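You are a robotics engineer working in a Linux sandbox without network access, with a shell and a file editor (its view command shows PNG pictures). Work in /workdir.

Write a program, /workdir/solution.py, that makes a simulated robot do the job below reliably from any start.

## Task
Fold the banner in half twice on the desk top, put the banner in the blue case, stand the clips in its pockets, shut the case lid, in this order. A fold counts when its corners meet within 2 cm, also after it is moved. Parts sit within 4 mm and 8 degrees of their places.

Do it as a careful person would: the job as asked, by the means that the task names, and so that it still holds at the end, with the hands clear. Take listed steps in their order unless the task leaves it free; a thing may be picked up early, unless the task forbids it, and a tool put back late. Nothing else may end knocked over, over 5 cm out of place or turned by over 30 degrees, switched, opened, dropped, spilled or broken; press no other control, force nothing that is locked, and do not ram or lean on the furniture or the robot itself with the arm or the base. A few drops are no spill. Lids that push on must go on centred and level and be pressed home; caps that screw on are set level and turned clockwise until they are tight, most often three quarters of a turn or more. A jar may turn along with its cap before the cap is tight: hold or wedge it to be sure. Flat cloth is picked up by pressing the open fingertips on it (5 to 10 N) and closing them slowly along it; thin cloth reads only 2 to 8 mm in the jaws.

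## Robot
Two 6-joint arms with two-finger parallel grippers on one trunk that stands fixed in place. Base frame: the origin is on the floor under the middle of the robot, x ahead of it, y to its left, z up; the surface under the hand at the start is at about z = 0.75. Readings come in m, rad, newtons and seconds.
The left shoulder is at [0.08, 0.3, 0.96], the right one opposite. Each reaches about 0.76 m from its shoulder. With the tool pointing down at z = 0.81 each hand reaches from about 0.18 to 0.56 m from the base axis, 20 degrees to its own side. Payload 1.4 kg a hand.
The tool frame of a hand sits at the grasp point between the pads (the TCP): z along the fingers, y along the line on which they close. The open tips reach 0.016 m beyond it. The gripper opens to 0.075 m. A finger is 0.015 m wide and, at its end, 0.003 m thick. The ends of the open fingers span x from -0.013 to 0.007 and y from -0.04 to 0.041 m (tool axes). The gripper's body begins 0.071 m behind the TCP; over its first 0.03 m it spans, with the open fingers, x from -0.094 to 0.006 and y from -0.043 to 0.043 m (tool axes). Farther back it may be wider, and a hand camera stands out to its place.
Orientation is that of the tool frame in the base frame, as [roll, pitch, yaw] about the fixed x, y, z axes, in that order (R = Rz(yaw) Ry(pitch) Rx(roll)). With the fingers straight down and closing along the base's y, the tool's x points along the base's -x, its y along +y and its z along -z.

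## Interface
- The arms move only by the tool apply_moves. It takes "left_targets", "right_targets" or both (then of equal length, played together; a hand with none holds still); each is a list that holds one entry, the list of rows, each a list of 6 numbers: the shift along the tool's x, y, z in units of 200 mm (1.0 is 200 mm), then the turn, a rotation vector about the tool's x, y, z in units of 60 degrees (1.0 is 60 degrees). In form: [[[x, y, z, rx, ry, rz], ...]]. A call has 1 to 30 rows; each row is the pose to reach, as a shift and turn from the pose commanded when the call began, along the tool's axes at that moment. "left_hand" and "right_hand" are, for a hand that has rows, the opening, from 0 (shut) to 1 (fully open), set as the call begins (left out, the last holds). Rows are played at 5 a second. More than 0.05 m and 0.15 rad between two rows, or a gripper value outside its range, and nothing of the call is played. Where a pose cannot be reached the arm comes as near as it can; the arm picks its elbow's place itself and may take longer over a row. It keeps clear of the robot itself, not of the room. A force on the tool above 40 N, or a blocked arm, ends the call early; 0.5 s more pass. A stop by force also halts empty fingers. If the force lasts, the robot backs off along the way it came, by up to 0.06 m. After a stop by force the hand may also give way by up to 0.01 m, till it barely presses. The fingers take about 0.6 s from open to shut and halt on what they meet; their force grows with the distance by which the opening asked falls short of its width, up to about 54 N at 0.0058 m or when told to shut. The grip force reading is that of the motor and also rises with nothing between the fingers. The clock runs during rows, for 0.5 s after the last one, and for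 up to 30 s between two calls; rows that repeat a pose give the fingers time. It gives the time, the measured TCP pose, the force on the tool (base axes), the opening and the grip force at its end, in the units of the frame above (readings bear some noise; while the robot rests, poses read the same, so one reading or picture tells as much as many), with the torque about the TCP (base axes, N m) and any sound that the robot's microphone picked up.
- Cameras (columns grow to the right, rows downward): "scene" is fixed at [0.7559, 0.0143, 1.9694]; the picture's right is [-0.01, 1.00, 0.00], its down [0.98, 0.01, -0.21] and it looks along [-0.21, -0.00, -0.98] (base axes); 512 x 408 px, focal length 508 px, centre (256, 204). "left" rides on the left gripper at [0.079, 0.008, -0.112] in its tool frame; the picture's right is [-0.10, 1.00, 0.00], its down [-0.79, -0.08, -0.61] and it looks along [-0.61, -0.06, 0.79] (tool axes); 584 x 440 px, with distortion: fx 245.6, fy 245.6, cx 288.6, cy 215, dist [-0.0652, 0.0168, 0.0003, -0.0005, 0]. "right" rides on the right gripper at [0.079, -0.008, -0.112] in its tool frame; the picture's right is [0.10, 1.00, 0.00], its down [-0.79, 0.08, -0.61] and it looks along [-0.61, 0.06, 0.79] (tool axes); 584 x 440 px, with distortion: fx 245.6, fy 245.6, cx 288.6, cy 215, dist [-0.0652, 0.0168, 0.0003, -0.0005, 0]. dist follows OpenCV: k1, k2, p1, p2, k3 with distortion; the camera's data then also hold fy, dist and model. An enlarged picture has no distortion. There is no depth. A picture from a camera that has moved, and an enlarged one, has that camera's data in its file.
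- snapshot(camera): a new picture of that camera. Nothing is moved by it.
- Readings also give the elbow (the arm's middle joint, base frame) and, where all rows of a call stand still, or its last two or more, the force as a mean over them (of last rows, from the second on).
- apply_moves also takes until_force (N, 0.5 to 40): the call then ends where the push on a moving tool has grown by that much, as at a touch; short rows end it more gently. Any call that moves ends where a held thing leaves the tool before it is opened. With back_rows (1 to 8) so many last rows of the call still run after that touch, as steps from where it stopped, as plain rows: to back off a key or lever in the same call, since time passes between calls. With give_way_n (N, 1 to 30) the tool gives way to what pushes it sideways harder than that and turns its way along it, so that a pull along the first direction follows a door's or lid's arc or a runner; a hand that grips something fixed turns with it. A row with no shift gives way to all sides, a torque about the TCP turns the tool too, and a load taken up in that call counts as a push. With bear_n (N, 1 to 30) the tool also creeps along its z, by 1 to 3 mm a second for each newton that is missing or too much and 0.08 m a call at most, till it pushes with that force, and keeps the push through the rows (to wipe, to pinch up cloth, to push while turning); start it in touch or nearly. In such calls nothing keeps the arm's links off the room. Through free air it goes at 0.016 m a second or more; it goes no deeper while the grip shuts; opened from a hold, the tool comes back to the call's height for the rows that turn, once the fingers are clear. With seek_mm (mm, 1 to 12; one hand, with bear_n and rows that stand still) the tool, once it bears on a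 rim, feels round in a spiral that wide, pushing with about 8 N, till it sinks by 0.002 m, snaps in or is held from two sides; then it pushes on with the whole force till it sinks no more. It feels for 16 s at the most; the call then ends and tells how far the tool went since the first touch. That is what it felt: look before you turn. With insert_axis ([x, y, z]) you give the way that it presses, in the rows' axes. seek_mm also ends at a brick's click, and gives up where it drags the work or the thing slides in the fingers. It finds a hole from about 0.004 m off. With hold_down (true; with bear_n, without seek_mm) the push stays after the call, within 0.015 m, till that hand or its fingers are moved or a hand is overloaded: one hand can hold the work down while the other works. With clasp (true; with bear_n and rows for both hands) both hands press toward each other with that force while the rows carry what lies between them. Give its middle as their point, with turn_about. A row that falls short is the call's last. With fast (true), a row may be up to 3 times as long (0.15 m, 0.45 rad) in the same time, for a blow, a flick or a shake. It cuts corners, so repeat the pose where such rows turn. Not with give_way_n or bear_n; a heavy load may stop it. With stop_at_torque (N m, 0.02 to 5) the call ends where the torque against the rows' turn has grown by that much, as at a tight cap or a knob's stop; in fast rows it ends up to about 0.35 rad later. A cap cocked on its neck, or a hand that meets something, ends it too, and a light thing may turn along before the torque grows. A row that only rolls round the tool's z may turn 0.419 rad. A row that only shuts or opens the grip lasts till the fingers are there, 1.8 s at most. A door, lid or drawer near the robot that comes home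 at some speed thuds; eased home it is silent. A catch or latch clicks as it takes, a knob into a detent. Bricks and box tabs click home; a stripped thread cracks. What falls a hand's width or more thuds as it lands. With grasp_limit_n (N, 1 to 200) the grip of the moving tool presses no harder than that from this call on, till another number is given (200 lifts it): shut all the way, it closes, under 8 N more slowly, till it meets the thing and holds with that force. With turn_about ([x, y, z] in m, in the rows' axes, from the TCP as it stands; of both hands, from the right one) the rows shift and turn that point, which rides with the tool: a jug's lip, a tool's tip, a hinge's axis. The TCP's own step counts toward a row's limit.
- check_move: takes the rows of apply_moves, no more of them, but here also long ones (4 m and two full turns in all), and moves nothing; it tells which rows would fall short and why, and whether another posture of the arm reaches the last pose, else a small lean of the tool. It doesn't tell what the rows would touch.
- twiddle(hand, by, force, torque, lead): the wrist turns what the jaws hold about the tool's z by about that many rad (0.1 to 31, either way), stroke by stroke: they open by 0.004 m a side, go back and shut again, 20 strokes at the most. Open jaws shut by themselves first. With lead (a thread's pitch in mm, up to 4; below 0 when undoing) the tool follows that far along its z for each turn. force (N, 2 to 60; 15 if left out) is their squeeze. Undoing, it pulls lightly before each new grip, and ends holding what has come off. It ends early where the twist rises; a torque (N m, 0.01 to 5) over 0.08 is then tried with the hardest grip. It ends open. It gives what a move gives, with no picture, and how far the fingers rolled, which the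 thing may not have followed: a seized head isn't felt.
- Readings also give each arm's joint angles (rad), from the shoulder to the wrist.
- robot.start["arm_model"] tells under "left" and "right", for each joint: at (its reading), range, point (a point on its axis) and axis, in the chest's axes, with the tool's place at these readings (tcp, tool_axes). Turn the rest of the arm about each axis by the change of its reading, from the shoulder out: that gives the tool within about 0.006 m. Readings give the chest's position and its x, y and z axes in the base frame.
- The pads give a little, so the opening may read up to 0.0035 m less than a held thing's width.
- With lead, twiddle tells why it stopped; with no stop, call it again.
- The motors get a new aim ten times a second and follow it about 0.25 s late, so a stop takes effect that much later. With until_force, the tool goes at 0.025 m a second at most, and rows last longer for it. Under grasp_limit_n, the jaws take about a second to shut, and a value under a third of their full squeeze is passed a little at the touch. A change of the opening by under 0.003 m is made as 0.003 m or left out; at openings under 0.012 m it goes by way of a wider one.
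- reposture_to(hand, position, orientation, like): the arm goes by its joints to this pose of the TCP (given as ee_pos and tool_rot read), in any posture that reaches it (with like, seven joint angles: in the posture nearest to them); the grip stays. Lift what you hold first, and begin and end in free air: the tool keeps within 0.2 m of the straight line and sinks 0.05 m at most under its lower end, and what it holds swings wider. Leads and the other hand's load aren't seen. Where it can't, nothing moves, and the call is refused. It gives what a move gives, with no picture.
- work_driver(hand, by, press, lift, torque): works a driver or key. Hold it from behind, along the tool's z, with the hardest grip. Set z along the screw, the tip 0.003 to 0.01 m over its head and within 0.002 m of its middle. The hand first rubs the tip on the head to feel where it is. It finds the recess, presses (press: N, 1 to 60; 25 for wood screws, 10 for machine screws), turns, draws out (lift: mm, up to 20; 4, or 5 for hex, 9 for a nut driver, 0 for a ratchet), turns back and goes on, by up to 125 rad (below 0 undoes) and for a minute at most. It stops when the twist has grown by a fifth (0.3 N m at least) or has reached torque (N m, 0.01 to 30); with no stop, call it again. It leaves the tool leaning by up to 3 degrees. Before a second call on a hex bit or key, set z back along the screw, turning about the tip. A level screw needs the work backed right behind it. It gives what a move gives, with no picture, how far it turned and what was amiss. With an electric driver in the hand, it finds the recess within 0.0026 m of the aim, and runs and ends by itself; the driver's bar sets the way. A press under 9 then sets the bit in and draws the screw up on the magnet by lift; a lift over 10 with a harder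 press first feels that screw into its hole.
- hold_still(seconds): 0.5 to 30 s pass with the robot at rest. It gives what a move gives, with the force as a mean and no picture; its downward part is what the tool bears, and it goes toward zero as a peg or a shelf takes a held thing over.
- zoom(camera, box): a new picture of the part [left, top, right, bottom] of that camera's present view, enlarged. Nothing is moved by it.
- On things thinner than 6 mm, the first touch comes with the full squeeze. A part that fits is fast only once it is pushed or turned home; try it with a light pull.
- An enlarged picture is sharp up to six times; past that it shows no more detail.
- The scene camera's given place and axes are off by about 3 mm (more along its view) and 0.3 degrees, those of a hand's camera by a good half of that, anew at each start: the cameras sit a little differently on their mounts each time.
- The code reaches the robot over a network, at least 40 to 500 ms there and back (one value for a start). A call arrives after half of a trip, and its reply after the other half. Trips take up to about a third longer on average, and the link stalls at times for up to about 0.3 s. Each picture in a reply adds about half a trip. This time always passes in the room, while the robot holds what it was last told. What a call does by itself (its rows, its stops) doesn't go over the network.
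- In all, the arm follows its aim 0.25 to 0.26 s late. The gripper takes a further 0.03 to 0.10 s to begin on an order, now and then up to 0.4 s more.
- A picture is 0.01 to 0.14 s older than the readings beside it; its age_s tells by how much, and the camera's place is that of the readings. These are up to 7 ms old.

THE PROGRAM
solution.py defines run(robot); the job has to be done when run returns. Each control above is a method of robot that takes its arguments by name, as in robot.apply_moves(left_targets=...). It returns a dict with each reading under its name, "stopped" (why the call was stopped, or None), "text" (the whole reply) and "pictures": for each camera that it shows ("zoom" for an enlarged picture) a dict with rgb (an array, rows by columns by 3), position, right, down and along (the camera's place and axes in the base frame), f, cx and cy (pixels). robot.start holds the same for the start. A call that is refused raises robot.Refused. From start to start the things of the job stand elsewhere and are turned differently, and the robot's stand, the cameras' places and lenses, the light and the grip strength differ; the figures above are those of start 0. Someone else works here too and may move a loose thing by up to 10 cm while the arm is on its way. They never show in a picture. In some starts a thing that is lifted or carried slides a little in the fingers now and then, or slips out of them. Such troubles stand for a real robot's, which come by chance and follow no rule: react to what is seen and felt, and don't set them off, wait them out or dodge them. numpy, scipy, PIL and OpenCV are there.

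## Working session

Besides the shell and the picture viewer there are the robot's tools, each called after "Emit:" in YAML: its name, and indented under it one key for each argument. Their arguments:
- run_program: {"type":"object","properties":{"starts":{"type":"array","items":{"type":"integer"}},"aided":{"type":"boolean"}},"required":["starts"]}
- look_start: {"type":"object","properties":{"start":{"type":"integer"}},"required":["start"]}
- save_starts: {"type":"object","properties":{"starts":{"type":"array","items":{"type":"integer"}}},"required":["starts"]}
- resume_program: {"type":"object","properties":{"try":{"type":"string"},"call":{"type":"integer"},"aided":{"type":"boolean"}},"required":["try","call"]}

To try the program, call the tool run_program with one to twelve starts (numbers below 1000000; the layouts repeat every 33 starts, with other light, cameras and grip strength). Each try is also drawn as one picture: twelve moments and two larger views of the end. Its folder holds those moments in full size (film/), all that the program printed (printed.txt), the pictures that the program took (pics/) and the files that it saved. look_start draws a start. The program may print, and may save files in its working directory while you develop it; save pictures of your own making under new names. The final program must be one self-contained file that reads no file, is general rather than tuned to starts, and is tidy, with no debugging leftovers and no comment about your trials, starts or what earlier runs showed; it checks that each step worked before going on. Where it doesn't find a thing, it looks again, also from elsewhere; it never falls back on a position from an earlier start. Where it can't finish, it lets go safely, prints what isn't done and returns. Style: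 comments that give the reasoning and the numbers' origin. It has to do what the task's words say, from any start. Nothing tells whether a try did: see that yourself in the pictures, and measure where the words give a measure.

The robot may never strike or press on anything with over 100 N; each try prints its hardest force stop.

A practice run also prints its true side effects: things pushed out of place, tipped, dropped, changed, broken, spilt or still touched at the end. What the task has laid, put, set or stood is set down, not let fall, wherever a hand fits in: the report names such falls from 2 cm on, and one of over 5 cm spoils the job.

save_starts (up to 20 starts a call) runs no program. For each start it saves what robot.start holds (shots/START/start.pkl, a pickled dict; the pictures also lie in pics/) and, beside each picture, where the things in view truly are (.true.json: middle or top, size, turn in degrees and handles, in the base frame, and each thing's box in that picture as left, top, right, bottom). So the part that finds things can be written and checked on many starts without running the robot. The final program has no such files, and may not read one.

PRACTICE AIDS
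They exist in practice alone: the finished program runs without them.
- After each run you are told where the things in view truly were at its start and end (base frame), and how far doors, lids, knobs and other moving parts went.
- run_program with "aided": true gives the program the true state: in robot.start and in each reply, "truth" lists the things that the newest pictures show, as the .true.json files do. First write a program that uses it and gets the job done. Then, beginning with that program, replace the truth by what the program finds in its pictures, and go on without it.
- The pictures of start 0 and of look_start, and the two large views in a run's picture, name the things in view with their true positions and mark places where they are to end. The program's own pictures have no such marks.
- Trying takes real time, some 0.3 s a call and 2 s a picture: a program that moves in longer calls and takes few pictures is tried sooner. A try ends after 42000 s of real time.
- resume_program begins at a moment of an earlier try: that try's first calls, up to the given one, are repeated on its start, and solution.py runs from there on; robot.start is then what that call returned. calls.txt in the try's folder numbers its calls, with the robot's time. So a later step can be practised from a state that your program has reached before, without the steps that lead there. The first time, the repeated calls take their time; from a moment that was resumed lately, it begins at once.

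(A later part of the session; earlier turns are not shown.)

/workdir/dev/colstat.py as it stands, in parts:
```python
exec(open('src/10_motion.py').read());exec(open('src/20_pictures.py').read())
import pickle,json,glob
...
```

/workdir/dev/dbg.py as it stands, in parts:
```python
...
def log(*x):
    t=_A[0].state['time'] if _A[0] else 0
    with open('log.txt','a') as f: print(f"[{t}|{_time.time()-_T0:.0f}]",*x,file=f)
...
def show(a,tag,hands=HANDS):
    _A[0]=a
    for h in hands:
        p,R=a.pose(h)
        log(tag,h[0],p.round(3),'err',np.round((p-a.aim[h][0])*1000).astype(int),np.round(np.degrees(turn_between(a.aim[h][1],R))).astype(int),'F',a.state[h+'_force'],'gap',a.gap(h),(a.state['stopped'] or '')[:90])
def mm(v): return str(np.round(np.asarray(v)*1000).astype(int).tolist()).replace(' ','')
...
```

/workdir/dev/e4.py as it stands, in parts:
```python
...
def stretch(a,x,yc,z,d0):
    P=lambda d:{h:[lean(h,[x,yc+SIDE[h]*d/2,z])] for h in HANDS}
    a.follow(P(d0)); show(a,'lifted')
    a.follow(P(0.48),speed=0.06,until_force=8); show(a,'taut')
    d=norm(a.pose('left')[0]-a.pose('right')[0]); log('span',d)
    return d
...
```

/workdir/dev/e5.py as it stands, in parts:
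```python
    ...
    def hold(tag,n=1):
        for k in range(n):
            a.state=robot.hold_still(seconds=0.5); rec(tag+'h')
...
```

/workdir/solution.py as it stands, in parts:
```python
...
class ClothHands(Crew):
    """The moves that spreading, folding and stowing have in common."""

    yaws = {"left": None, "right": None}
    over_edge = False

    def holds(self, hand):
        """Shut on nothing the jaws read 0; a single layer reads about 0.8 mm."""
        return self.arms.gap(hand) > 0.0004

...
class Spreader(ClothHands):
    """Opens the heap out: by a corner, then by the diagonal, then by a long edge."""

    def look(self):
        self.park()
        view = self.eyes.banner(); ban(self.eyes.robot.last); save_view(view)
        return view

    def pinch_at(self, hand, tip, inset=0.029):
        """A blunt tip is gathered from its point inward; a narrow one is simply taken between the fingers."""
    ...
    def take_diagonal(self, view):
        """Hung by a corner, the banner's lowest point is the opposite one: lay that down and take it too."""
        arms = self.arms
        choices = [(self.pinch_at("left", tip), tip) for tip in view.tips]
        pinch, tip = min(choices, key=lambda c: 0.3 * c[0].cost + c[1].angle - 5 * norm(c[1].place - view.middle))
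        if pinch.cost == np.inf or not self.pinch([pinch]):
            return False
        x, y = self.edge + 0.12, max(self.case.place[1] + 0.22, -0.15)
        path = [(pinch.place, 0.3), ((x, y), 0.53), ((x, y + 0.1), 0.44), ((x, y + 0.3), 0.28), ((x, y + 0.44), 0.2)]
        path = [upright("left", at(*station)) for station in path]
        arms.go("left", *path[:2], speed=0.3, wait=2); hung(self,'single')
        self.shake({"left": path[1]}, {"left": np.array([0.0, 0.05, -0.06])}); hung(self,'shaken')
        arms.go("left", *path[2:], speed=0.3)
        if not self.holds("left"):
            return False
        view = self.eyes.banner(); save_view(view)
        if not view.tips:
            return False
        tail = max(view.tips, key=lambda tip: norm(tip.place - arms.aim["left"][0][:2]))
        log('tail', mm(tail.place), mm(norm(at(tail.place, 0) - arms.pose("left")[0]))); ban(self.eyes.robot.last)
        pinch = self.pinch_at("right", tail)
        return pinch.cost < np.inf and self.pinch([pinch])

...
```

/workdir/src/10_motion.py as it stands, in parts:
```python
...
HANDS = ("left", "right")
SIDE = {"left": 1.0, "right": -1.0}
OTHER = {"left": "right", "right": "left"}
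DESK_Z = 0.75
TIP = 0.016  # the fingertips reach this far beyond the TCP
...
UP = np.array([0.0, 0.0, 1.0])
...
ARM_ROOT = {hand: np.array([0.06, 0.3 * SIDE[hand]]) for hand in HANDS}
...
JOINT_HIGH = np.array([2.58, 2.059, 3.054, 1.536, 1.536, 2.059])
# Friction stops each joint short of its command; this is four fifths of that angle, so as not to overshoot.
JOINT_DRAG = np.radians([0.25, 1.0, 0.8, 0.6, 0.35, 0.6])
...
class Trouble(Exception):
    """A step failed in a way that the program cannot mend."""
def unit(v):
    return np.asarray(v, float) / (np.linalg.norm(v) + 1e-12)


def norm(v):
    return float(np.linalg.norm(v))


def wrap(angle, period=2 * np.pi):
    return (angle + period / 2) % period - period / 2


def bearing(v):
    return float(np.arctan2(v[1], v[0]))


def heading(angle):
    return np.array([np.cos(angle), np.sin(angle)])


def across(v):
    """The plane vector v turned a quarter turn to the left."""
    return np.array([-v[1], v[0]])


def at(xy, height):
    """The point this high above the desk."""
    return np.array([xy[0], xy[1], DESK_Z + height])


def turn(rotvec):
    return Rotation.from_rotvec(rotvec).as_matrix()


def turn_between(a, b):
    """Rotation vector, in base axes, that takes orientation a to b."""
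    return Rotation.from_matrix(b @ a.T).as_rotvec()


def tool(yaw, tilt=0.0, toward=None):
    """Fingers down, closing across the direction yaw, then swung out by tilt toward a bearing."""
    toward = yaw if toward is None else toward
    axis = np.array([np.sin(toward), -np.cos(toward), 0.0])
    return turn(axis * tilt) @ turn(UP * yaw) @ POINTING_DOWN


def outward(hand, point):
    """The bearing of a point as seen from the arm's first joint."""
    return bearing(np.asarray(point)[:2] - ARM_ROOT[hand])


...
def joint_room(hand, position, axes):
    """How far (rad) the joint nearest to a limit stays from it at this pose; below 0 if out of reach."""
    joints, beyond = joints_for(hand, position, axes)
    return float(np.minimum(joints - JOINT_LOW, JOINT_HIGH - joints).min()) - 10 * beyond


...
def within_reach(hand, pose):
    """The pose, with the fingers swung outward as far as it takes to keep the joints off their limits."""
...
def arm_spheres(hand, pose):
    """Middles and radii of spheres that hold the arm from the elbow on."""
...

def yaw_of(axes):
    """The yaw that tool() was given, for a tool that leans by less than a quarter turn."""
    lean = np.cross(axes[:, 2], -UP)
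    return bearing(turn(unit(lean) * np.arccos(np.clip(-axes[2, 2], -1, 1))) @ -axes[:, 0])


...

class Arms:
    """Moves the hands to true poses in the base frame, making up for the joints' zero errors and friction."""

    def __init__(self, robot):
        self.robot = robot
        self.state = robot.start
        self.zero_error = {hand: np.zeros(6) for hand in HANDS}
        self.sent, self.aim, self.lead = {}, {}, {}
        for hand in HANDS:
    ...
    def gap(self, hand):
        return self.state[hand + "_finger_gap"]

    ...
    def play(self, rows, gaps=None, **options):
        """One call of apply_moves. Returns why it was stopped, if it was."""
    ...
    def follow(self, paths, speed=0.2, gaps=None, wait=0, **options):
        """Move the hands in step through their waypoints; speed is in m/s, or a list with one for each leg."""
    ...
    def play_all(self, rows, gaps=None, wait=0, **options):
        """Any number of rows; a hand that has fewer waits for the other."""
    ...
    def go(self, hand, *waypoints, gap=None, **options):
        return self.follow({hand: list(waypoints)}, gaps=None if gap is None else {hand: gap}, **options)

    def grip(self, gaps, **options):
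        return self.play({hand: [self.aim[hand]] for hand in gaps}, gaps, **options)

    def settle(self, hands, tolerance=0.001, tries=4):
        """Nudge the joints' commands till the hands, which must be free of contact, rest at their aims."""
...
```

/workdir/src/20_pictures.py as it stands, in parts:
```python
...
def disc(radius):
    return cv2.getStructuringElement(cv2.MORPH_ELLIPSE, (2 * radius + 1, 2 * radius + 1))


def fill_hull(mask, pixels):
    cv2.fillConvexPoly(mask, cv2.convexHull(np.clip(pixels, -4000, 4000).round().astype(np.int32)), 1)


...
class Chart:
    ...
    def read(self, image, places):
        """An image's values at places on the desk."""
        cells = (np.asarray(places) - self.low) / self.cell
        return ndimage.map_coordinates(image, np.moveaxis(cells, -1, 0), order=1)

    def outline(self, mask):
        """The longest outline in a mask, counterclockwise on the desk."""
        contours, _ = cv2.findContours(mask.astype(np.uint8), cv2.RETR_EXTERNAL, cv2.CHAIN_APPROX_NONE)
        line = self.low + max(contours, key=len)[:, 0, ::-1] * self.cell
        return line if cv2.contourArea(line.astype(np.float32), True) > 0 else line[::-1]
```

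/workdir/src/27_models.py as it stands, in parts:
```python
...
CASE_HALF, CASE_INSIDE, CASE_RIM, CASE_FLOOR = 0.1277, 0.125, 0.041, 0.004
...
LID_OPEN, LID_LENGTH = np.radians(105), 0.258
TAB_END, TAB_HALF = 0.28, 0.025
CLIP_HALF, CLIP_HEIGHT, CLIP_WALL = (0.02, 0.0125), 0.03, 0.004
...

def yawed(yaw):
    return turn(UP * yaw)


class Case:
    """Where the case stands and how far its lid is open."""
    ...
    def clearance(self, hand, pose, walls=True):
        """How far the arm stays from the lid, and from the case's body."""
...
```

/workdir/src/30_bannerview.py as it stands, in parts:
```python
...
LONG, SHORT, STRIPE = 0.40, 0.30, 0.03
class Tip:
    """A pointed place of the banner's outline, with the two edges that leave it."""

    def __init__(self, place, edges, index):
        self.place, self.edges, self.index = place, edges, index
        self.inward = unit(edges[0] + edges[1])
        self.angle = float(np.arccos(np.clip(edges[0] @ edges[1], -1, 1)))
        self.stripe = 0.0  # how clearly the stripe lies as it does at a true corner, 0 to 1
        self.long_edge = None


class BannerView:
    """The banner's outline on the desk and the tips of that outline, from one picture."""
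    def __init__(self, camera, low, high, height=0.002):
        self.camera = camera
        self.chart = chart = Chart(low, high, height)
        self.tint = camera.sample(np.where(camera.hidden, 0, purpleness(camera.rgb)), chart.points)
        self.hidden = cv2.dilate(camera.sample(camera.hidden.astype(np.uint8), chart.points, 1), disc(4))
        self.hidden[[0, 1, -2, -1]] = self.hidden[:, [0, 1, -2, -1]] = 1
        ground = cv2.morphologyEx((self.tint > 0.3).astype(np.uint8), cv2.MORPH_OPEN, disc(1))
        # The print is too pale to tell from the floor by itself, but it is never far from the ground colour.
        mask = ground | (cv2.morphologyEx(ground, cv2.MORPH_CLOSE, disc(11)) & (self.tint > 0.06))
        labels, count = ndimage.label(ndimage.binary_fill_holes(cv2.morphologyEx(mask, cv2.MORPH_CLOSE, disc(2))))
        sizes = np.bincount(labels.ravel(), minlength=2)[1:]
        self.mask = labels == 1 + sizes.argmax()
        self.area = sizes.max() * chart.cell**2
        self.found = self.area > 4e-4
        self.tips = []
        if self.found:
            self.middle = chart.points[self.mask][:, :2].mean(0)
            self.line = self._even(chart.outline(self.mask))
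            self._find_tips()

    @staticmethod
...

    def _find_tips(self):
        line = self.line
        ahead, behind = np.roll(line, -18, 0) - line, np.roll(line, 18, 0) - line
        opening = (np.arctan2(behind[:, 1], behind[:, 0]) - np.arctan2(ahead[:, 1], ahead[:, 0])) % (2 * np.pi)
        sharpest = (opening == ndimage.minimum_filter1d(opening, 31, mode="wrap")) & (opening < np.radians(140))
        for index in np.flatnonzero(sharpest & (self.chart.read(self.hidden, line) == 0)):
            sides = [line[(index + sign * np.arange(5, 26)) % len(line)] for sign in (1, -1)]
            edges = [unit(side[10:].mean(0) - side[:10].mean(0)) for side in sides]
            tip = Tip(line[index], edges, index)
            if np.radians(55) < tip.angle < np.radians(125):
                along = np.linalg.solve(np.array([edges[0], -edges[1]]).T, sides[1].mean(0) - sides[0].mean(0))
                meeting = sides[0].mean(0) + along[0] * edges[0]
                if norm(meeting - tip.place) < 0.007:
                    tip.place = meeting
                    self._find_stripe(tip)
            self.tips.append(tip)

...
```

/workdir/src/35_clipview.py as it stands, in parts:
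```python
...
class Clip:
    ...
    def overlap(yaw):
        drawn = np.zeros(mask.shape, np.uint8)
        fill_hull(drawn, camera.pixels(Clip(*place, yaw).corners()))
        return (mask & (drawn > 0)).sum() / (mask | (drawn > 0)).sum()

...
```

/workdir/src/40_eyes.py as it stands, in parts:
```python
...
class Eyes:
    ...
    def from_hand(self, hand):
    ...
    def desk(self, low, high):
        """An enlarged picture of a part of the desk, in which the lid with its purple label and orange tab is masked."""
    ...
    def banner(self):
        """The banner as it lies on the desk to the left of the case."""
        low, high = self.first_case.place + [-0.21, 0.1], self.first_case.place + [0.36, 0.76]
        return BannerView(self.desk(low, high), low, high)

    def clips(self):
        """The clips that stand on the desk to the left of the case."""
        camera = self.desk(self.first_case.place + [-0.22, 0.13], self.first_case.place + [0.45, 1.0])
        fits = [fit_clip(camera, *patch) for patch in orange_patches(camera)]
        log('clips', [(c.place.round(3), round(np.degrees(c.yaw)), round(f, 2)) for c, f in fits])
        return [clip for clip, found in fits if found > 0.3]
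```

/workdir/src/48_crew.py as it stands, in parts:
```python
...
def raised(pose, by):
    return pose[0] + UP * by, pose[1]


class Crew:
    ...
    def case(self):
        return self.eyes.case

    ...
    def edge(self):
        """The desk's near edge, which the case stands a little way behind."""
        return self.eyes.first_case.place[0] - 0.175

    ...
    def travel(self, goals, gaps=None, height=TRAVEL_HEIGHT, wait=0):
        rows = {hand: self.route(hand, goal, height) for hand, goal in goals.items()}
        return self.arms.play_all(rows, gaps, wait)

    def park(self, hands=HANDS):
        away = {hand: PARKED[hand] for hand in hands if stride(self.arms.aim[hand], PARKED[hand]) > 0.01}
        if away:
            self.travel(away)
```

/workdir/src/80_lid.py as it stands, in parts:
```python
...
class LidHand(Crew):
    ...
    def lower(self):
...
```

View /workdir/start0/pics/000_scene.png

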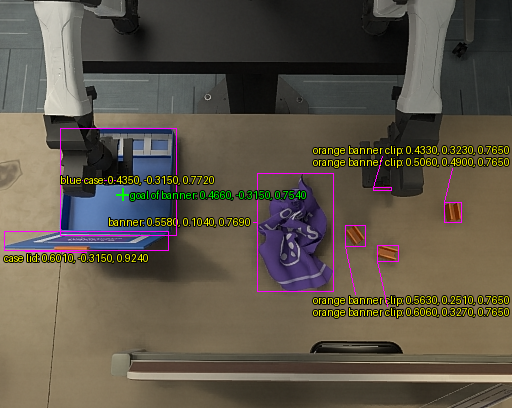

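```bash
cd /workdir; mkdir -p old; cp src/50_cloth.py src/55_spread.py src/30_bannerview.py src/70_clips.py src/80_lid.py old/
python3 - <<'P'
import re
def sub(f,a,b,c=1):
    s=open(f).read(); assert a in s,(f,a); open(f,'w').write(s.replace(a,b,c))
sub('src/10_motion.py','return Rotation.from_rotvec(rotvec).as_matrix()','return cv2.Rodrigues(np.asarray(rotvec, float))[0]')
sub('src/27_models.py','TAB_END, TAB_HALF = 0.28, 0.025','TAB_END, TAB_HALF = 0.28, 0.03')
sub('src/27_models.py','''def yawed(yaw):
    return turn(UP * yaw)


''','')
sub('src/10_motion.py','''def turn_between(a, b):''','''def yawed(yaw):
    return turn(UP * yaw)


def turn_between(a, b):''')
sub('src/10_motion.py','''def yaw_of(axes):''','''def between_arms(poses):
    """How far the two arms stay from each other."""
    (left, left_radii), (right, right_radii) = (arm_spheres(hand, poses[hand]) for hand in HANDS)
    return float((np.linalg.norm(left[:, None] - right, axis=-1) - left_radii[:, None] - right_radii).min())


def yaw_of(axes):''')
sub('src/10_motion.py','''class Arms:''','''def fingertips(pose):
    return pose[0] + TIP * pose[1][:, 2]


def fingertips_at(hand, point, axes):
    """The pose with the fingertips at a point, its axes turned and swung outward no more than the joints require."""
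    out = outward(hand, point)
    twist = wrap(yaw_of(axes) - out)
    axes = yawed(np.clip(twist, -MOST_TWIST, MOST_TWIST) - twist) @ axes
    best, most = None, -np.inf
    for tilt in np.arange(0, 1.6, 0.04):
        leaning = turn(np.append(-across(heading(out)), 0) * tilt) @ axes
        pose = point - TIP * leaning[:, 2], leaning
        room = joint_room(hand, *pose)
        if room > 0.11:
            return pose
        if room > most + 0.01:
            best, most = pose, room
    return best


class Arms:''')
sub('src/10_motion.py','''# Friction stops each''','''MOST_TWIST = 1.92  # of the hand's yaw from the arm's own direction: the last joint's range, less a margin
# Friction stops each''')
sub('src/40_eyes.py','[0.36, 0.76]','[0.36, 0.84]')
sub('src/40_eyes.py','''    def clips(self):''','''    def corner(self, hand, expected, within, height=0.002):
        """A corner of the banner near an expected one, as that hand's camera shows it, or None."""
        view = BannerView(self.from_hand(hand), expected.place - within - 0.06, expected.place + within + 0.06, height)
        corner = view.corner(expected, within)
        dbg_corner(view, expected, corner, hand)
        return corner

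    def clips(self):''')
sub('src/30_bannerview.py','''    def __init__(self, place, edges, index):
        self.place, self.edges, self.index = place, edges, index
        self.inward = unit(edges[0] + edges[1])
        self.angle = float(np.arccos(np.clip(edges[0] @ edges[1], -1, 1)))
        self.stripe = 0.0  # how clearly the stripe lies as it does at a true corner, 0 to 1
        self.long_edge = None
''','''    def __init__(self, place, edges, index=0):
        self.place, self.edges, self.index = place, edges, index
        self.inward = unit(edges[0] + edges[1])
        self.angle = float(np.arccos(np.clip(edges[0] @ edges[1], -1, 1)))
        self.missing = 0.0  # how much of the point is cut off, as where it is tucked under

    @classmethod
    def square(cls, place, inward):
        return cls(place, [heading(bearing(inward) + side * np.pi / 4) for side in (-1, 1)])
''')
s=open('src/30_bannerview.py').read()
s=s[:s.index('    def _find_tips')]
s=s.replace('''            self._find_tips()
''','''            self.seen = chart.read(self.hidden, self.line) == 0
            self.tips = self._find_tips()
''')
s+='''    def stretch(self, first, last):
        """The outline from one index to another, counterclockwise."""
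        return self.line[np.arange(first, first + (last - first) % len(self.line) + 1) % len(self.line)]

    def _find_tips(self):
        line = self.line
        ahead, behind = np.roll(line, -18, 0) - line, np.roll(line, 18, 0) - line
        opening = (np.arctan2(behind[:, 1], behind[:, 0]) - np.arctan2(ahead[:, 1], ahead[:, 0])) % (2 * np.pi)
        sharpest = (opening == ndimage.minimum_filter1d(opening, 31, mode="wrap")) & (opening < np.radians(140))
        return [self._tip_at(index) for index in np.flatnonzero(sharpest & self.seen)]

    def _tip_at(self, index):
        sides = [self.line[(index + sign * np.arange(5, 26)) % len(self.line)] for sign in (1, -1)]
        edges = [unit(side[10:].mean(0) - side[:10].mean(0)) for side in sides]
        tip = Tip(self.line[index], edges, index)
        if tip.angle > np.radians(150):
            tip.inward = across(unit(edges[0] - edges[1]))
        return tip

    def tip_toward(self, direction):
        """The place of the outline that sticks out farthest in a direction."""
        index = int(np.argmax(self.line @ direction))
        return min([tip for tip in self.tips if norm(tip.place - self.line[index]) < 0.012] or [self._tip_at(index)],
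                   key=lambda tip: tip.angle)

    def corner(self, expected, within):
        """The square corner that lies turned like the expected one and near it, or None.

        It is where the two edges meet, which blur and a curled point disturb less than the outline's very end.
        """
        if not self.found:
            return None
        near = self.seen & (np.linalg.norm(self.line - expected.place, axis=1) < within + 0.03)
        index = int(np.argmin(np.where(near, self.line @ expected.inward, np.inf)))
        place = np.zeros(2)
        for sign, along, inward in ((1, *expected.edges), (-1, *expected.edges[::-1])):
            run = (index + sign * np.arange(10, 50)) % len(self.line)
            points = self.line[run[self.seen[run]]]
            if len(points) < 12 or (points[-1] - points[0]) @ along < 0.0007 * len(points):
                return None
            place += inward * np.median(points @ inward)
        corner = Tip(place, expected.edges, index)
        corner.missing = max(0.0, (self.line[index] - place) @ expected.inward)
        return corner if near[index] and norm(place - expected.place) < within else None

    def printed(self, corners):
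        """The share of the banner within a convex figure that is pale print."""
        figure = np.zeros(self.mask.shape, np.uint8)
        fill_hull(figure, ((np.array(corners) - self.chart.low) / self.chart.cell)[:, ::-1])
        inside = (figure & cv2.erode(self.mask.astype(np.uint8), disc(4))) > 0
        return ((self.tint < 0.35) & inside).sum() / max(inside.sum(), 1)

    def striped_edge(self, start, end):
        """The two ends of the uppermost layer's short side, told by its stripe, or None if that doesn't show.

        The side is expected to run from start to end with the banner on its left.
        """
        along, length = unit(end - start), norm(end - start)
        runs, depths = np.arange(-0.04, length + 0.04, 0.001), np.arange(-0.015, 0.08, 0.001)
        tint = self.chart.read(self.tint, start + runs[:, None, None] * along + depths[:, None] * across(along))
        # The stripe is 8 mm wide and has the ground colour on both sides.
        ridge = np.minimum(tint[:, :-18], tint[:, 18:]) - tint[:, 9:-9]
        ridge, depths = ndimage.gaussian_filter1d(np.clip(ridge, -0.1, 0.4), 2.0, axis=1), depths[9:-9]
        # The path through it that gathers most while it wanders little.
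        total, before = np.zeros(ridge.shape), np.zeros(ridge.shape, int)
        for row in range(len(runs)):
            ways = np.array([np.roll(total[row - 1], 1) - 0.1, total[row - 1], np.roll(total[row - 1], -1) - 0.1])
            ways[0, 0] = ways[2, -1] = -np.inf
            before[row], total[row] = ways.argmax(0) - 1, np.maximum(ways.max(0), 0) + ridge[row] - 0.1
        last, column = np.unravel_index(total.argmax(), total.shape)
        path = []
        for row in range(last, -1, -1):
            if total[row, column] <= 0:
                break
            path.append(start + runs[row] * along + (depths[column] - STRIPE) * across(along))
            column += before[row, column]
        return (path[-1], path[0]) if len(path) > 600 * length else None
'''
open('src/30_bannerview.py','w').write(s)
P
cat > src/50_cloth.py <<'E'
# ---------------------------------------------------------------------------------------------
# Handling cloth
# ---------------------------------------------------------------------------------------------

PINCH_DEPTH = 0.02  # the arm gives about 0.4 N for each millimetre, so this presses with some 8 N
NARROW = np.radians(50)
LAYER = 0.0015  # what each layer adds to a stack's height
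HANG_BACK = 0.065  # the banner hangs this far before the place to which its lower edge is drawn


class Pinch:
    """A way for a hand to pinch the cloth at a tip of its outline.

    One fingertip stands on the cloth, the other on the desk just outside it. The hand follows inward as they close,
    so the first stays where it is and the second pushes all layers up between them.
    """

    def __init__(self, hand, tip, yaw, tilt, opening, stack):
        self.hand, self.tip, self.yaw, self.tilt, self.opening, self.stack = hand, tip, yaw, tilt, opening, stack
        closing = across(heading(yaw))
        self.closing = closing if closing @ tip.inward >= 0 else -closing
        askew = np.arccos(min(self.closing @ tip.inward, 1))
        # Closing askew, the fingers stand farther in so that the inner one is still on the cloth.
        self.inset = (opening / 2 - 0.006 + 0.011 * askew * (tip.angle > NARROW)) * tip.inward
        self.sweep = self.closing * opening / 2 * min(1.0, np.sqrt(2) * np.cos(askew))
        # Tilted only about the line on which they close, the fingertips differ in height by just the stack's.
        self.axes = turn(np.append(-across(self.closing), 0) * stack / opening) @ tool(yaw, tilt)
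        self.cost, self.anchor = 0.0, None

    def pose(self, rise, shift=(0, 0)):
        """The pose with the fingertips this far above the desk."""
        return at(self.tip.place + self.inset + shift, rise) - TIP * self.axes[:, 2], self.axes


class Lane:
    """A strip of the desk along which the banner is drawn out; its trailing edge comes to rest at the origin."""

    def __init__(self, origin, slant):
        self.origin, self.slant = np.array(origin), slant
        self.ahead, self.left = heading(slant), across(heading(slant))

    def point(self, ahead, left=0.0):
        return self.origin + ahead * self.ahead + left * self.left


class Grasp:
    """Both hands holding the banner side by side: their axes when the pair faces ahead, their span, the cloth's drop."""

    def __init__(self, axes, span, drop):
        self.axes, self.span, self.drop = axes, span, drop

    def poses(self, lane, ahead, height):
        return {hand: fingertips_at(hand, at(lane.point(ahead, SIDE[hand] * self.span / 2), height),
                                    yawed(lane.slant) @ self.axes[hand]) for hand in HANDS}

    def stations(self, far):
        """Ahead and height from the hang on: the lower edge grazes the desk, so it trails instead of tucking under."""
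        return [(-HANG_BACK, self.drop + 0.03), (-0.015, self.drop - 0.02), (0.125, self.drop - 0.1),
                (far, max(self.drop - far - 0.01, 0.012))]


class ClothHands(Crew):
    """The moves that spreading, folding and stowing have in common."""

    def holds(self, hand):
        """Shut on nothing the jaws read 0; a single layer reads about 0.8 mm."""
        return 0.0004 < self.arms.gap(hand) < 0.025

    def look(self):
        self.park()
        view = self.eyes.banner()
        dbg_view(view, self)
        return view

    def pinch_choices(self, hand, tip, slack=1.0, opening=0.04, layers=1, later=None):
        """The pinches that the arm can make at a tip, best first.

        slack tells how freely the closing line may be turned; later is a place and a turn to which the grip has to go.
        """
        out, choices = outward(hand, tip.place), []
        # A blunt tip is gathered from its point inward; a narrow one is simply taken between the fingers.
        best = bearing(tip.inward) + (np.pi / 2 if tip.angle > NARROW else 0)
        for off in np.radians(np.arange(-180, 180, 10)):
            yaw = out + wrap(best + off - out)
            if abs(yaw - out) > MOST_TWIST or abs(wrap(off, np.pi)) > 2 * slack:
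                continue
            cost = abs(wrap(off, np.pi)) / slack + 0.2 * abs(yaw - out)
            if later:
                cost += 8 * max(0.0, abs(wrap(yaw + later[1] - outward(hand, later[0]))) - MOST_TWIST + 0.05)
            for tilt in np.arange(0, 0.81, 0.1):
                pinch = Pinch(hand, tip, yaw, tilt, opening, layers * LAYER)
                if all(joint_room(hand, *pinch.pose(rise, shift)) > 0.08 for rise, shift in ((-0.015, pinch.sweep), (0.04, 0))):
                    pinch.cost = cost + tilt / 0.4
                    choices.append(pinch)
        return [pinch for pinch in sorted(choices, key=lambda pinch: pinch.cost)[:60]
                if self.case.clearance(hand, pinch.pose(0)) > 0.01
                and min(self.case.clearance(hand, pinch.pose(rise), walls=False) for rise in (0, 0.1)) > 0.03]

    @staticmethod
    def pair_of(left, right):
        """The best two of the hands' choices that leave room between the arms, or None."""
        for pair in sorted(product(left, right), key=lambda pair: pair[0].cost + pair[1].cost)[:900]:
            if all(between_arms({p.hand: p.pose(rise, p.sweep) for p in pair}) > 0.012 for rise in (0, 0.05)):
                return pair
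        return None

    def pinch(self, pinches, flat=False):
        """Make these pinches; one that comes up empty is made once more, larger. Returns whether all hold.

        On flat cloth the hand's own camera finds the corner anew, and each pinch notes where on the cloth it holds.
        """
        arms, open_hands = self.arms, list(pinches)
        self.travel({p.hand: p.pose(0.04) for p in pinches}, {p.hand: p.opening for p in pinches}, 0.12, wait=1)
        for _ in range(2):
            for p in open_hands if flat else ():
                corner = self.eyes.corner(p.hand, p.tip, 0.025, p.stack)
                if corner is None:
                    return False
                p.tip = corner
            self._press_and_close(open_hands)
            open_hands = [p for p in open_hands if not self.holds(p.hand)]
            if not open_hands:
                return True
            for p in open_hands:
                vars(p).update(vars(Pinch(p.hand, p.tip, p.yaw, p.tilt, p.opening + 0.015, p.stack)))
                p.inset = p.inset + (0 if flat else 0.008) * p.tip.inward
            arms.follow({p.hand: [p.pose(0.04)] for p in open_hands}, 0.1, {p.hand: p.opening for p in open_hands}, wait=2)
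        return False

    def _press_and_close(self, pinches):
        arms = self.arms
        arms.follow({p.hand: [p.pose(0.012)] for p in pinches}, 0.1, wait=1)
        # Going on the same way, the joints keep the same lag, so what is off here can be taken out on the way down.
        shifts = {p.hand: (p.pose(0.012)[0] - arms.pose(p.hand)[0])[:2] for p in pinches}
        arms.follow({p.hand: [p.pose(-PINCH_DEPTH, shifts[p.hand])] for p in pinches}, 0.07)
        for p in pinches:
            p.anchor = fingertips(arms.pose(p.hand))[:2] + p.sweep
        dbg_pinch(self, pinches, 'press')
        for share in (0.5, 1.0):
            arms.play({p.hand: [p.pose(-PINCH_DEPTH, shifts[p.hand] + share * p.sweep)] for p in pinches},
                      {p.hand: p.opening * (1 - share) for p in pinches}, grasp_limit_n=30)
        dbg_pinch(self, pinches, 'shut')
        arms.follow({p.hand: [p.pose(0.025, p.sweep)] for p in pinches}, 0.12)
        dbg_pinch(self, pinches, 'up')

    def let_go(self):
        """Set down what the hands hold, in the middle of the free desk if it hangs from them, and draw them back."""
        arms = self.arms
        holding = [hand for hand in HANDS if self.holds(hand)]
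        if any(fingertips(arms.pose(hand))[2] > DESK_Z + 0.045 for hand in holding):
            self.park([hand for hand in HANDS if hand not in holding])
            paths = {}
            for hand in holding:
                place = np.array([self.edge + 0.17, self.case.place[1] + 0.38 + 0.1 * SIDE[hand]])
                axes, height = tool(outward(hand, place)), arms.aim[hand][0][2] - DESK_Z
                paths[hand] = [fingertips_at(hand, at(place, share * height + 0.015), axes) for share in (0.8, 0.4, 0)]
            arms.follow(paths, 0.2)
        if holding:
            arms.grip(dict.fromkeys(holding, 0.04))
        self.park()

    def carry(self, stations, speed=0.2, **options):
        """Both hands through a list of pairs of poses. Returns whether both still hold."""
        stopped = self.arms.follow({hand: [station[hand] for station in stations] for hand in HANDS}, speed, **options)
        return not stopped and all(map(self.holds, HANDS))

    def span(self):
        return norm(fingertips(self.arms.pose("left")) - fingertips(self.arms.pose("right")))

    def lanes(self, width, rest, far, also=None):
        """The lanes beside the case for a cloth this wide, those first in which the arms stretch least.

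        also is a further place in the lane, as ahead and left, that the right hand will have to reach.
        """
        def strain(lane):
            reaches = [norm(lane.point(far, SIDE[hand] * (width / 2 - 0.024)) - ARM_ROOT[hand]) for hand in HANDS]
            reaches += [norm(lane.point(*also) - ARM_ROOT["right"])] if also else []
            return sum(max(0.0, reach - 0.5)**2 for reach in reaches) + 0.03 * lane.slant**2 + 0.004 * lane.origin[1]

        beside = self.case.place[1] + CASE_HALF + 0.035
        return sorted((Lane([self.edge + rest + 0.1 * slant, beside + aside + width / 2 * np.cos(slant)], slant)
                       for slant in np.arange(0, 0.36, 0.05) for aside in np.arange(0, 0.55 - width, 0.01)), key=strain)

    def lane_for(self, grasp, lanes, stations):
        """The first of the lanes in which the right arm stays clear of case and lid."""
        def room(lane):
            poses = [grasp.poses(lane, *station)["right"] for station in stations]
            return min(min(self.case.clearance("right", pose, walls=False) - 0.03, self.case.clearance("right", pose) - 0.015)
                       for pose in poses)

        return next((lane for lane in lanes if room(lane) > 0), max(lanes, key=lambda lane: lane.origin[1]))

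    def hang(self, grasp, lane):
        """Lift what both hands hold off the desk, turning the pair to face along the lane. Returns whether they hold."""
        left, right = (fingertips(self.arms.aim[hand]) for hand in HANDS)
        middle, slant = (left + right) / 2, wrap(bearing(left - right) - np.pi / 2)
        goal, span = at(lane.point(-HANG_BACK), grasp.drop + 0.06), norm((left - right)[:2])
        stations = []
        for share in np.linspace(0, 1, 7)[1:]:
            # The pair turns before it is high, where the forearms would be in each other's way.
            turned = min(1.0, 1.5 * share)
            way = Lane((middle + (goal - middle) * share)[:2], slant + (lane.slant - slant) * turned)
            station = {}
            for hand, start in zip(HANDS, (left, right)):
                before = yawed(-slant) @ self.arms.aim[hand][1]
                axes = yawed(way.slant) @ turn(turn_between(before, grasp.axes[hand]) * turned) @ before
                place = way.point(0, SIDE[hand] * (span + (grasp.span - span) * share) / 2)
                station[hand] = fingertips_at(hand, np.append(place, start[2] + (goal[2] - start[2]) * share**0.8), axes)
            stations.append(station)
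        return self.carry(stations, 0.25)

    def shake(self, swings):
        """A few jerks make layers that cling to each other fall open."""
        rows = {hand: [within_reach(hand, (self.arms.aim[hand][0] + swing * share, self.arms.aim[hand][1]))
                       for share in (1, 1, 0, 0, 1, 1, 0, 0, 1, 0)] for hand, swing in swings.items()}
        self.arms.play_all(rows, wait=6)
        return all(map(self.holds, swings))

    def shake_out(self, lane):
        return self.shake({hand: np.append(0.05 * lane.ahead - 0.015 * SIDE[hand] * lane.left, -0.03) for hand in HANDS})
E
cat > src/55_spread.py <<'E'
# ---------------------------------------------------------------------------------------------
# Spreading the banner out
# ---------------------------------------------------------------------------------------------

DIAGONAL = np.hypot(LONG, SHORT)
GRIP_INSET = 0.024  # a pinched corner is held about this far from both its edges


class Spreader(ClothHands):
    """Opens the heap out: by a corner, then by the diagonal, then by an edge.

    Each time the banner is hung and laid down again, the part that hung lowest lies nearest to the robot, and smooth.
    """

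    def take_diagonal(self, view):
        """Hung by a corner, the banner's lowest point is the opposite one: lay that down and take it too."""
        arms = self.arms
        tips = sorted(view.tips or [view.tip_toward([-1, 0])], key=lambda tip: tip.angle - 5 * norm(tip.place - view.middle))
        choices = [(choice, tip) for tip in tips[:4] for choice in self.pinch_choices("left", tip)[:1]]
        if not choices:
            return self.fetch(view)
        pinch, _ = min(choices, key=lambda c: 0.3 * c[0].cost + c[1].angle - 5 * norm(c[1].place - view.middle))
        if not self.pinch([pinch]):
            return False
        x, y = self.edge + 0.1, max(self.case.place[1] + 0.17, -0.15)
        path = [((pinch.tip.place + [x, y + 0.2]) / 2, 0.3), ((x, y), 0.52), ((x, y + 0.1), 0.43), ((x, y + 0.27), 0.28),
                ((x, y + 0.39), 0.19)]
        path = [fingertips_at("left", at(*station), tool(outward("left", station[0]))) for station in path]
        if arms.go("left", *path[:2], speed=0.3, wait=2) or not self.shake({"left": np.array([0.0, 0.05, -0.06])}):
            return False
        dbg_hung(self, 'single')
        if arms.go("left", *path[2:], speed=0.3) or not self.holds("left"):
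            return False
        view = self.eyes.banner()
        dbg_view(view, self)
        if not view.found:
            return False
        return self.pinch_any(self.pinch_choices("right", view.tip_toward(unit(view.middle - path[-1][0][:2]) + [0, -1])))

    def pinch_any(self, choices):
        return bool(choices) and self.pinch(choices[:1])

    def fetch(self, view):
        """With no tip in the left hand's reach, draw the banner nearer by any part of it."""
        for hand, toward in product(HANDS, ([-1, 0], [-1, 1], [-1, -1])):
            if self.pinch_any(self.pinch_choices(hand, view.tip_toward(toward))):
                point = fingertips(self.arms.aim[hand])
                self.arms.go(hand, fingertips_at(hand, point + [-0.05, 0, 0.2], tool(outward(hand, point))))
                break
        return False

    @staticmethod
    def upper_edges(view):
        """Laid by its diagonal the banner is two triangles, one on the other. The short and long edge of the upper one.

        Only the front is printed, so the upper triangle is the one whose apex looks like the part where both overlap.
        """
        left, right = view.tip_toward([0.3, 1]), view.tip_toward([0.3, -1])
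        along = unit(left.place - right.place)
        toward, middle = across(along), (left.place + right.place) / 2
        front_on_top = view.printed([middle - 0.14 * along + 0.03 * toward, middle + 0.14 * along + 0.03 * toward,
                                     middle + 0.14 * toward]) > 0.04
        best, most = [], -np.inf
        for apex in view.tips:
            height, offset = (apex.place - middle) @ toward, (apex.place - middle) @ along
            if height > 0.1:
                near, far = (left, right) if offset > 0 else (right, left)
                short = unit(near.place - apex.place)
                inward = across(short) * np.sign(across(short) @ (far.place - apex.place))
                front = view.printed([apex.place + a * short + b * inward for a, b in product((0.01, 0.09), (0.012, 0.05))]) > 0.06
                worth = 1.0 * (front == front_on_top) + 5 * height - abs(apex.angle - np.pi / 2)
                if worth > most:
                    edges = [(left, apex), (apex, right)]
                    best, most = edges if offset > 0 else edges[::-1], worth
        return best

    @staticmethod
    def clean_edge(view, lane, length):
        """The trailing edge's two corners if they are square, that far apart and joined by a straight outline, or None."""
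        left, right = (view.tip_toward(side * lane.left - lane.ahead) for side in (1, -1))
        along = unit(left.place - right.place)
        corners = [view.corner(Tip.square(tip.place, -across(along) - side * along), 0.015) for tip, side in ((left, 1), (right, -1))]
        if None in corners:
            return None
        bends = np.abs((view.stretch(corners[0].index, corners[1].index) - corners[0].place) @ across(along)).max()
        off = norm(corners[0].place - corners[1].place) - length
        log('edge', mm(corners[0].place), mm(corners[1].place), 'off', mm(off), 'bends', mm(bends), 'missing', mm([c.missing for c in corners]))
        return corners if -0.02 < off < 0.012 and bends < 0.015 and max(corner.missing for corner in corners) < 0.008 else None

    def take(self, edges):
        """Pinch the first of these pairs of tips that the hands can reach. Returns whether both hold."""
        for tips in edges:
            pair = self.pair_of(*(self.pinch_choices(hand, tip, layers=2) for hand, tip in zip(HANDS, tips)))
            if pair:
                return self.pinch(pair)
        return False

    def hang_and_lay(self, least):
        """Hang the banner taut, shake it and lay it out. Returns the lane and the length of what was held, or None.

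        least is the shortest that this can be.
        """
        arms = self.arms
        slant = bearing(arms.aim["left"][0] - arms.aim["right"][0]) - np.pi / 2
        # Hands that point nearly along their arms take least room; a twisted grip does no harm at this stage.
        axes = {hand: tool(np.clip(wrap(yaw_of(arms.aim[hand][1]) - slant) + 0.4 * SIDE[hand], -0.7, 0.7) - 0.4 * SIDE[hand])
                for hand in HANDS}
        drops = {SHORT: LONG - GRIP_INSET, LONG: SHORT - GRIP_INSET, DIAGONAL: LONG * SHORT / DIAGONAL}
        grasp = Grasp(axes, min(self.span() - 0.01, least - 0.09), drops[least])
        lane = self.lanes(least, 0.06, 0.2)[0]
        if not self.hang(grasp, lane):
            return None
        grasp.span = max(grasp.span, least - 0.14)
        # The arms are soft: where the hands no longer follow, the cloth is taut.
        while grasp.span < DIAGONAL + 0.02 and self.span() > grasp.span - 0.016 - 0.2 * (grasp.span <= least - 0.14):
            grasp.span += 0.025
            if not self.carry([grasp.poses(lane, -HANG_BACK, grasp.drop + 0.06)], 0.1):
                return None
        grasp.span = self.span() - 0.005
        held = min(drops, key=lambda length: abs(length - 2 * GRIP_INSET - grasp.span))
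        log('taut', mm(grasp.span), 'held', held)
        grasp.drop, far = drops[held], 0.22
        stations = grasp.stations(far) + [(far, 0.012)]
        lane = self.lane_for(grasp, self.lanes(grasp.span + 2 * GRIP_INSET, 0.04 if held == DIAGONAL else 0.07, far), stations[-2:])
        if not (self.carry([grasp.poses(lane, -HANG_BACK, grasp.drop + 0.07)]) and self.shake_out(lane)):
            return None
        dbg_hung(self, 'shaken')
        return (lane, held) if self.carry([grasp.poses(lane, *station) for station in stations], 0.17) else None

    def spread(self, rounds):
        """Returns the two near corners once a short side lies smooth there with the print upward, or None."""
        laid, repeats = None, 0
        for _ in range(rounds):
            view = self.look()
            if not view.found:
                raise Trouble("the banner is nowhere on the desk")
            lane, held = laid or (None, None)
            edges = []
            if held == DIAGONAL:
                edges, repeats = self.upper_edges(view), 0
            elif held and view.area > 0.055 and repeats < 3:
                corners = self.clean_edge(view, lane, held)
                if corners and held == SHORT and view.striped_edge(corners[0].place, corners[1].place):
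                    return corners
                near = [view.tip_toward(side * lane.left - lane.ahead) for side in (1, -1)]
                far = [view.tip_toward(side * lane.left + lane.ahead) for side in (1, -1)]
                edges = [near] if held == SHORT else [(far[0], near[0]), (near[1], far[1])]
                repeats += corners is None
            log('ROUND', 'edge' if edges else 'diagonal', held)
            holding = self.take(edges) if edges else self.take_diagonal(view)
            laid = self.hang_and_lay(SHORT if edges else DIAGONAL) if holding else None
            self.let_go()
        return None
E
cat > src/60_fold.py <<'E'
# ---------------------------------------------------------------------------------------------
# Folding
# ---------------------------------------------------------------------------------------------


class Folder(Spreader):
    """Each fold: take an end by its corners, hang the banner, lay its lower half down, and bring the end back onto it."""

    def grasp_for(self, pinches, length, lane, free):
        """The grasp that keeps the pinches' yaw on the cloth, leaning apart or with the free hand turned as room requires."""
        left, right = pinches
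        slant = bearing(left.anchor - right.anchor) - np.pi / 2
        span = norm(left.anchor - right.anchor) - 0.002
        drop = length - np.mean([(p.anchor - p.tip.place) @ heading(slant) for p in pinches])
        twists = [0, -0.4, 0.4, -0.8, 0.8, -1.2, 1.2] if free else [0]
        best, most = None, -np.inf
        for twist, *leans in sorted(product(twists, *[(0, 0.2, 0.35, 0.5)] * 2), key=lambda way: abs(way[0]) + 2 * (way[1] + way[2])):
            grasp = Grasp({p.hand: tool(p.yaw - slant + twist * (p.hand == free), lean) for p, lean in zip(pinches, leans)}, span, drop)
            room = min(between_arms(grasp.poses(lane, *station)) for station in (grasp.stations(0.18)[0], (0.18, drop - 0.19), (0.03, 0.01)))
            if room > most:
                best, most = grasp, room
            if room > 0.015:
                break
        log('grasp', {h: (round(np.degrees(yaw_of(best.axes[h]))), round(float(np.arccos(-best.axes[h][2, 2])), 2)) for h in HANDS}, mm(most), 'span', mm(span), 'drop', mm(drop))
        return best

    def fold(self, tips, length, layers, lead):
        """Fold the banner by the end with these tips. Returns the lane and the lower corners as last seen, or None.

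        The lead hand's corner is laid most exactly. After the first fold, the other hand holds no corner, only the fold.
        """
        width, half = norm(tips[0].place - tips[1].place), length / 2
        free = OTHER[lead] if layers > 1 else None
        far = half - 0.015
        lanes = self.lanes(width, 0.07, far, None if free else (GRIP_INSET, width / 2 - GRIP_INSET))
        turning = wrap(lanes[0].slant + np.pi / 2 - bearing(tips[0].place - tips[1].place))
        pinches = self.pair_of(*(
            self.pinch_choices(hand, tip, 1.2 if hand == free else 0.5, layers=layers,
                               later=(lanes[0].point(0.03, SIDE[hand] * width / 2), turning)) for hand, tip in zip(HANDS, tips)))
        if pinches is None or not self.pinch(pinches, flat=True):
            return None
        # Where the hands hold the cloth, from the lead hand's corner, in the axes of the held end.
        end = Lane(pinches[HANDS.index(lead)].tip.place, bearing(pinches[0].tip.place - pinches[1].tip.place) - np.pi / 2)
        anchors = {p.hand: ((p.anchor - end.origin) @ end.ahead, (p.anchor - end.origin) @ end.left) for p in pinches}
        grasp = self.grasp_for(pinches, length, lanes[0], free)
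        stations = grasp.stations(far)[:3] + [(far, grasp.drop - half - 0.005), (0.62 * half, 0.55 * half), (0.075, 0.055)]
        lane = self.lane_for(grasp, lanes, stations[3:] + [(0.02, 0.005)])
        log('lane', mm(lane.origin), round(lane.slant, 2), 'anchors', {h: mm(a) for h, a in anchors.items()})
        if not self.hang(grasp, lane):
            return None
        for attempt in range(3):
            if attempt and not (self.carry([grasp.poses(lane, 0.1, 0.6 * grasp.drop), grasp.poses(lane, -HANG_BACK, grasp.drop + 0.07)])
                                and self.shake_out(lane)):
                return None
            self.arms.grip(dict.fromkeys(HANDS, 0.0))
            dbg_hung(self, 'hang')
            if not self.carry([grasp.poses(lane, *station) for station in stations], [0.15] * 4 + [0.12] * 2):
                return None
            corners = self.lower_corners(grasp, lane, width, layers, free)
            if corners:
                break
        else:
            self.carry([grasp.poses(lane, 0.1, 0.015)])
            return None
        slant = lane.slant if free else bearing(corners["left"] - corners["right"]) - np.pi / 2
        end = Lane(corners[lead], slant)

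        def over(short, height):
            places = {hand: end.point(ahead + short, left - 0.002 * SIDE[hand] * (hand != lead)) for hand, (ahead, left) in anchors.items()}
            return {hand: fingertips_at(hand, at(places[hand], height), yawed(slant) @ grasp.axes[hand]) for hand in HANDS}

        if not self.carry([over(0.012, 0.028), over(0, 0.006 + 2 * layers * LAYER)], 0.06):
            return None
        self.arms.settle(HANDS, 0.0025, 2)
        dbg_release(self, 'down')
        self.arms.grip(dict.fromkeys(HANDS, 0.065))
        self.arms.follow({hand: [within_reach(hand, raised(self.arms.aim[hand], 0.05))] for hand in HANDS}, 0.1)
        dbg_release(self, 'open')
        return Lane(end.point(0, -SIDE[lead] * width / 2), slant), corners

    def lower_corners(self, grasp, lane, width, layers, free):
        """The trailing edge's corners as the hands' cameras see them, or None if one is tucked under or isn't found."""
        corners = {}
        for ahead in (0.075, 0.05, 0.1):
            if ahead != 0.075 and not self.carry([grasp.poses(lane, ahead, 0.055)], 0.1):
                return None
            for hand in HANDS:
                if hand != free and hand not in corners:
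                    expected = Tip.square(lane.point(0, SIDE[hand] * width / 2), lane.ahead - SIDE[hand] * lane.left)
                    corner = self.eyes.corner(hand, expected, 0.06, layers * LAYER)
                    if corner and corner.missing > 0.009:
                        return None
                    if corner:
                        corners[hand] = corner.place
            if len(corners) == (1 if free else 2):
                return corners if free or abs(norm(corners["left"] - corners["right"]) - SHORT) < 0.015 else None
        return None

    def fold_once(self, corners):
        """Short side onto short side. Returns the tips of the strip's left end if the corners meet, else None."""
        folded = self.fold(corners, LONG, 1, "left")
        self.let_go()
        if folded is None:
            return None
        (lane, lower), view = folded, self.look()
        upper = view.found and view.striped_edge(lower["left"], lower["right"])
        if not upper:
            return None
        misses = [top - lower[hand] for hand, top in zip(HANDS, upper)]
        # Once the strip hangs from its left end, a sideways miss there skews the fold and shows at the other end.
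        misses.append(misses[0] - 2 * SHORT / LONG * (misses[0] @ lane.left) * lane.ahead)
        log('FOLD1 seen', mm(misses))
        dbg_fold(self, 1)
        if max(map(norm, misses)) > 0.03:
            return None
        far = view.tip_toward(lane.left + lane.ahead)
        ends = [view.corner(Tip.square(place, ahead * lane.ahead - lane.left), 0.03) for place, ahead in ((far.place, -1), (lower["left"], 1))]
        return None if None in ends else ends

    def fold_again(self, tips):
        """The strip's left end onto its right one. Returns the packet's lane if its corners meet, else None."""
        folded = self.fold(tips, SHORT, 2, "right")
        self.let_go()
        if folded is None:
            return None
        (lane, lower), view = folded, self.look()
        upper = view.found and view.striped_edge(lower["right"], lower["right"] + (SHORT / 2 - 0.01) * lane.ahead)
        log('FOLD2 seen', upper and mm(upper[0] - lower["right"]))
        dbg_fold(self, 2)
        return lane if upper and norm(upper[0] - lower["right"]) < 0.03 else None
E
```

```text
(no output)
```

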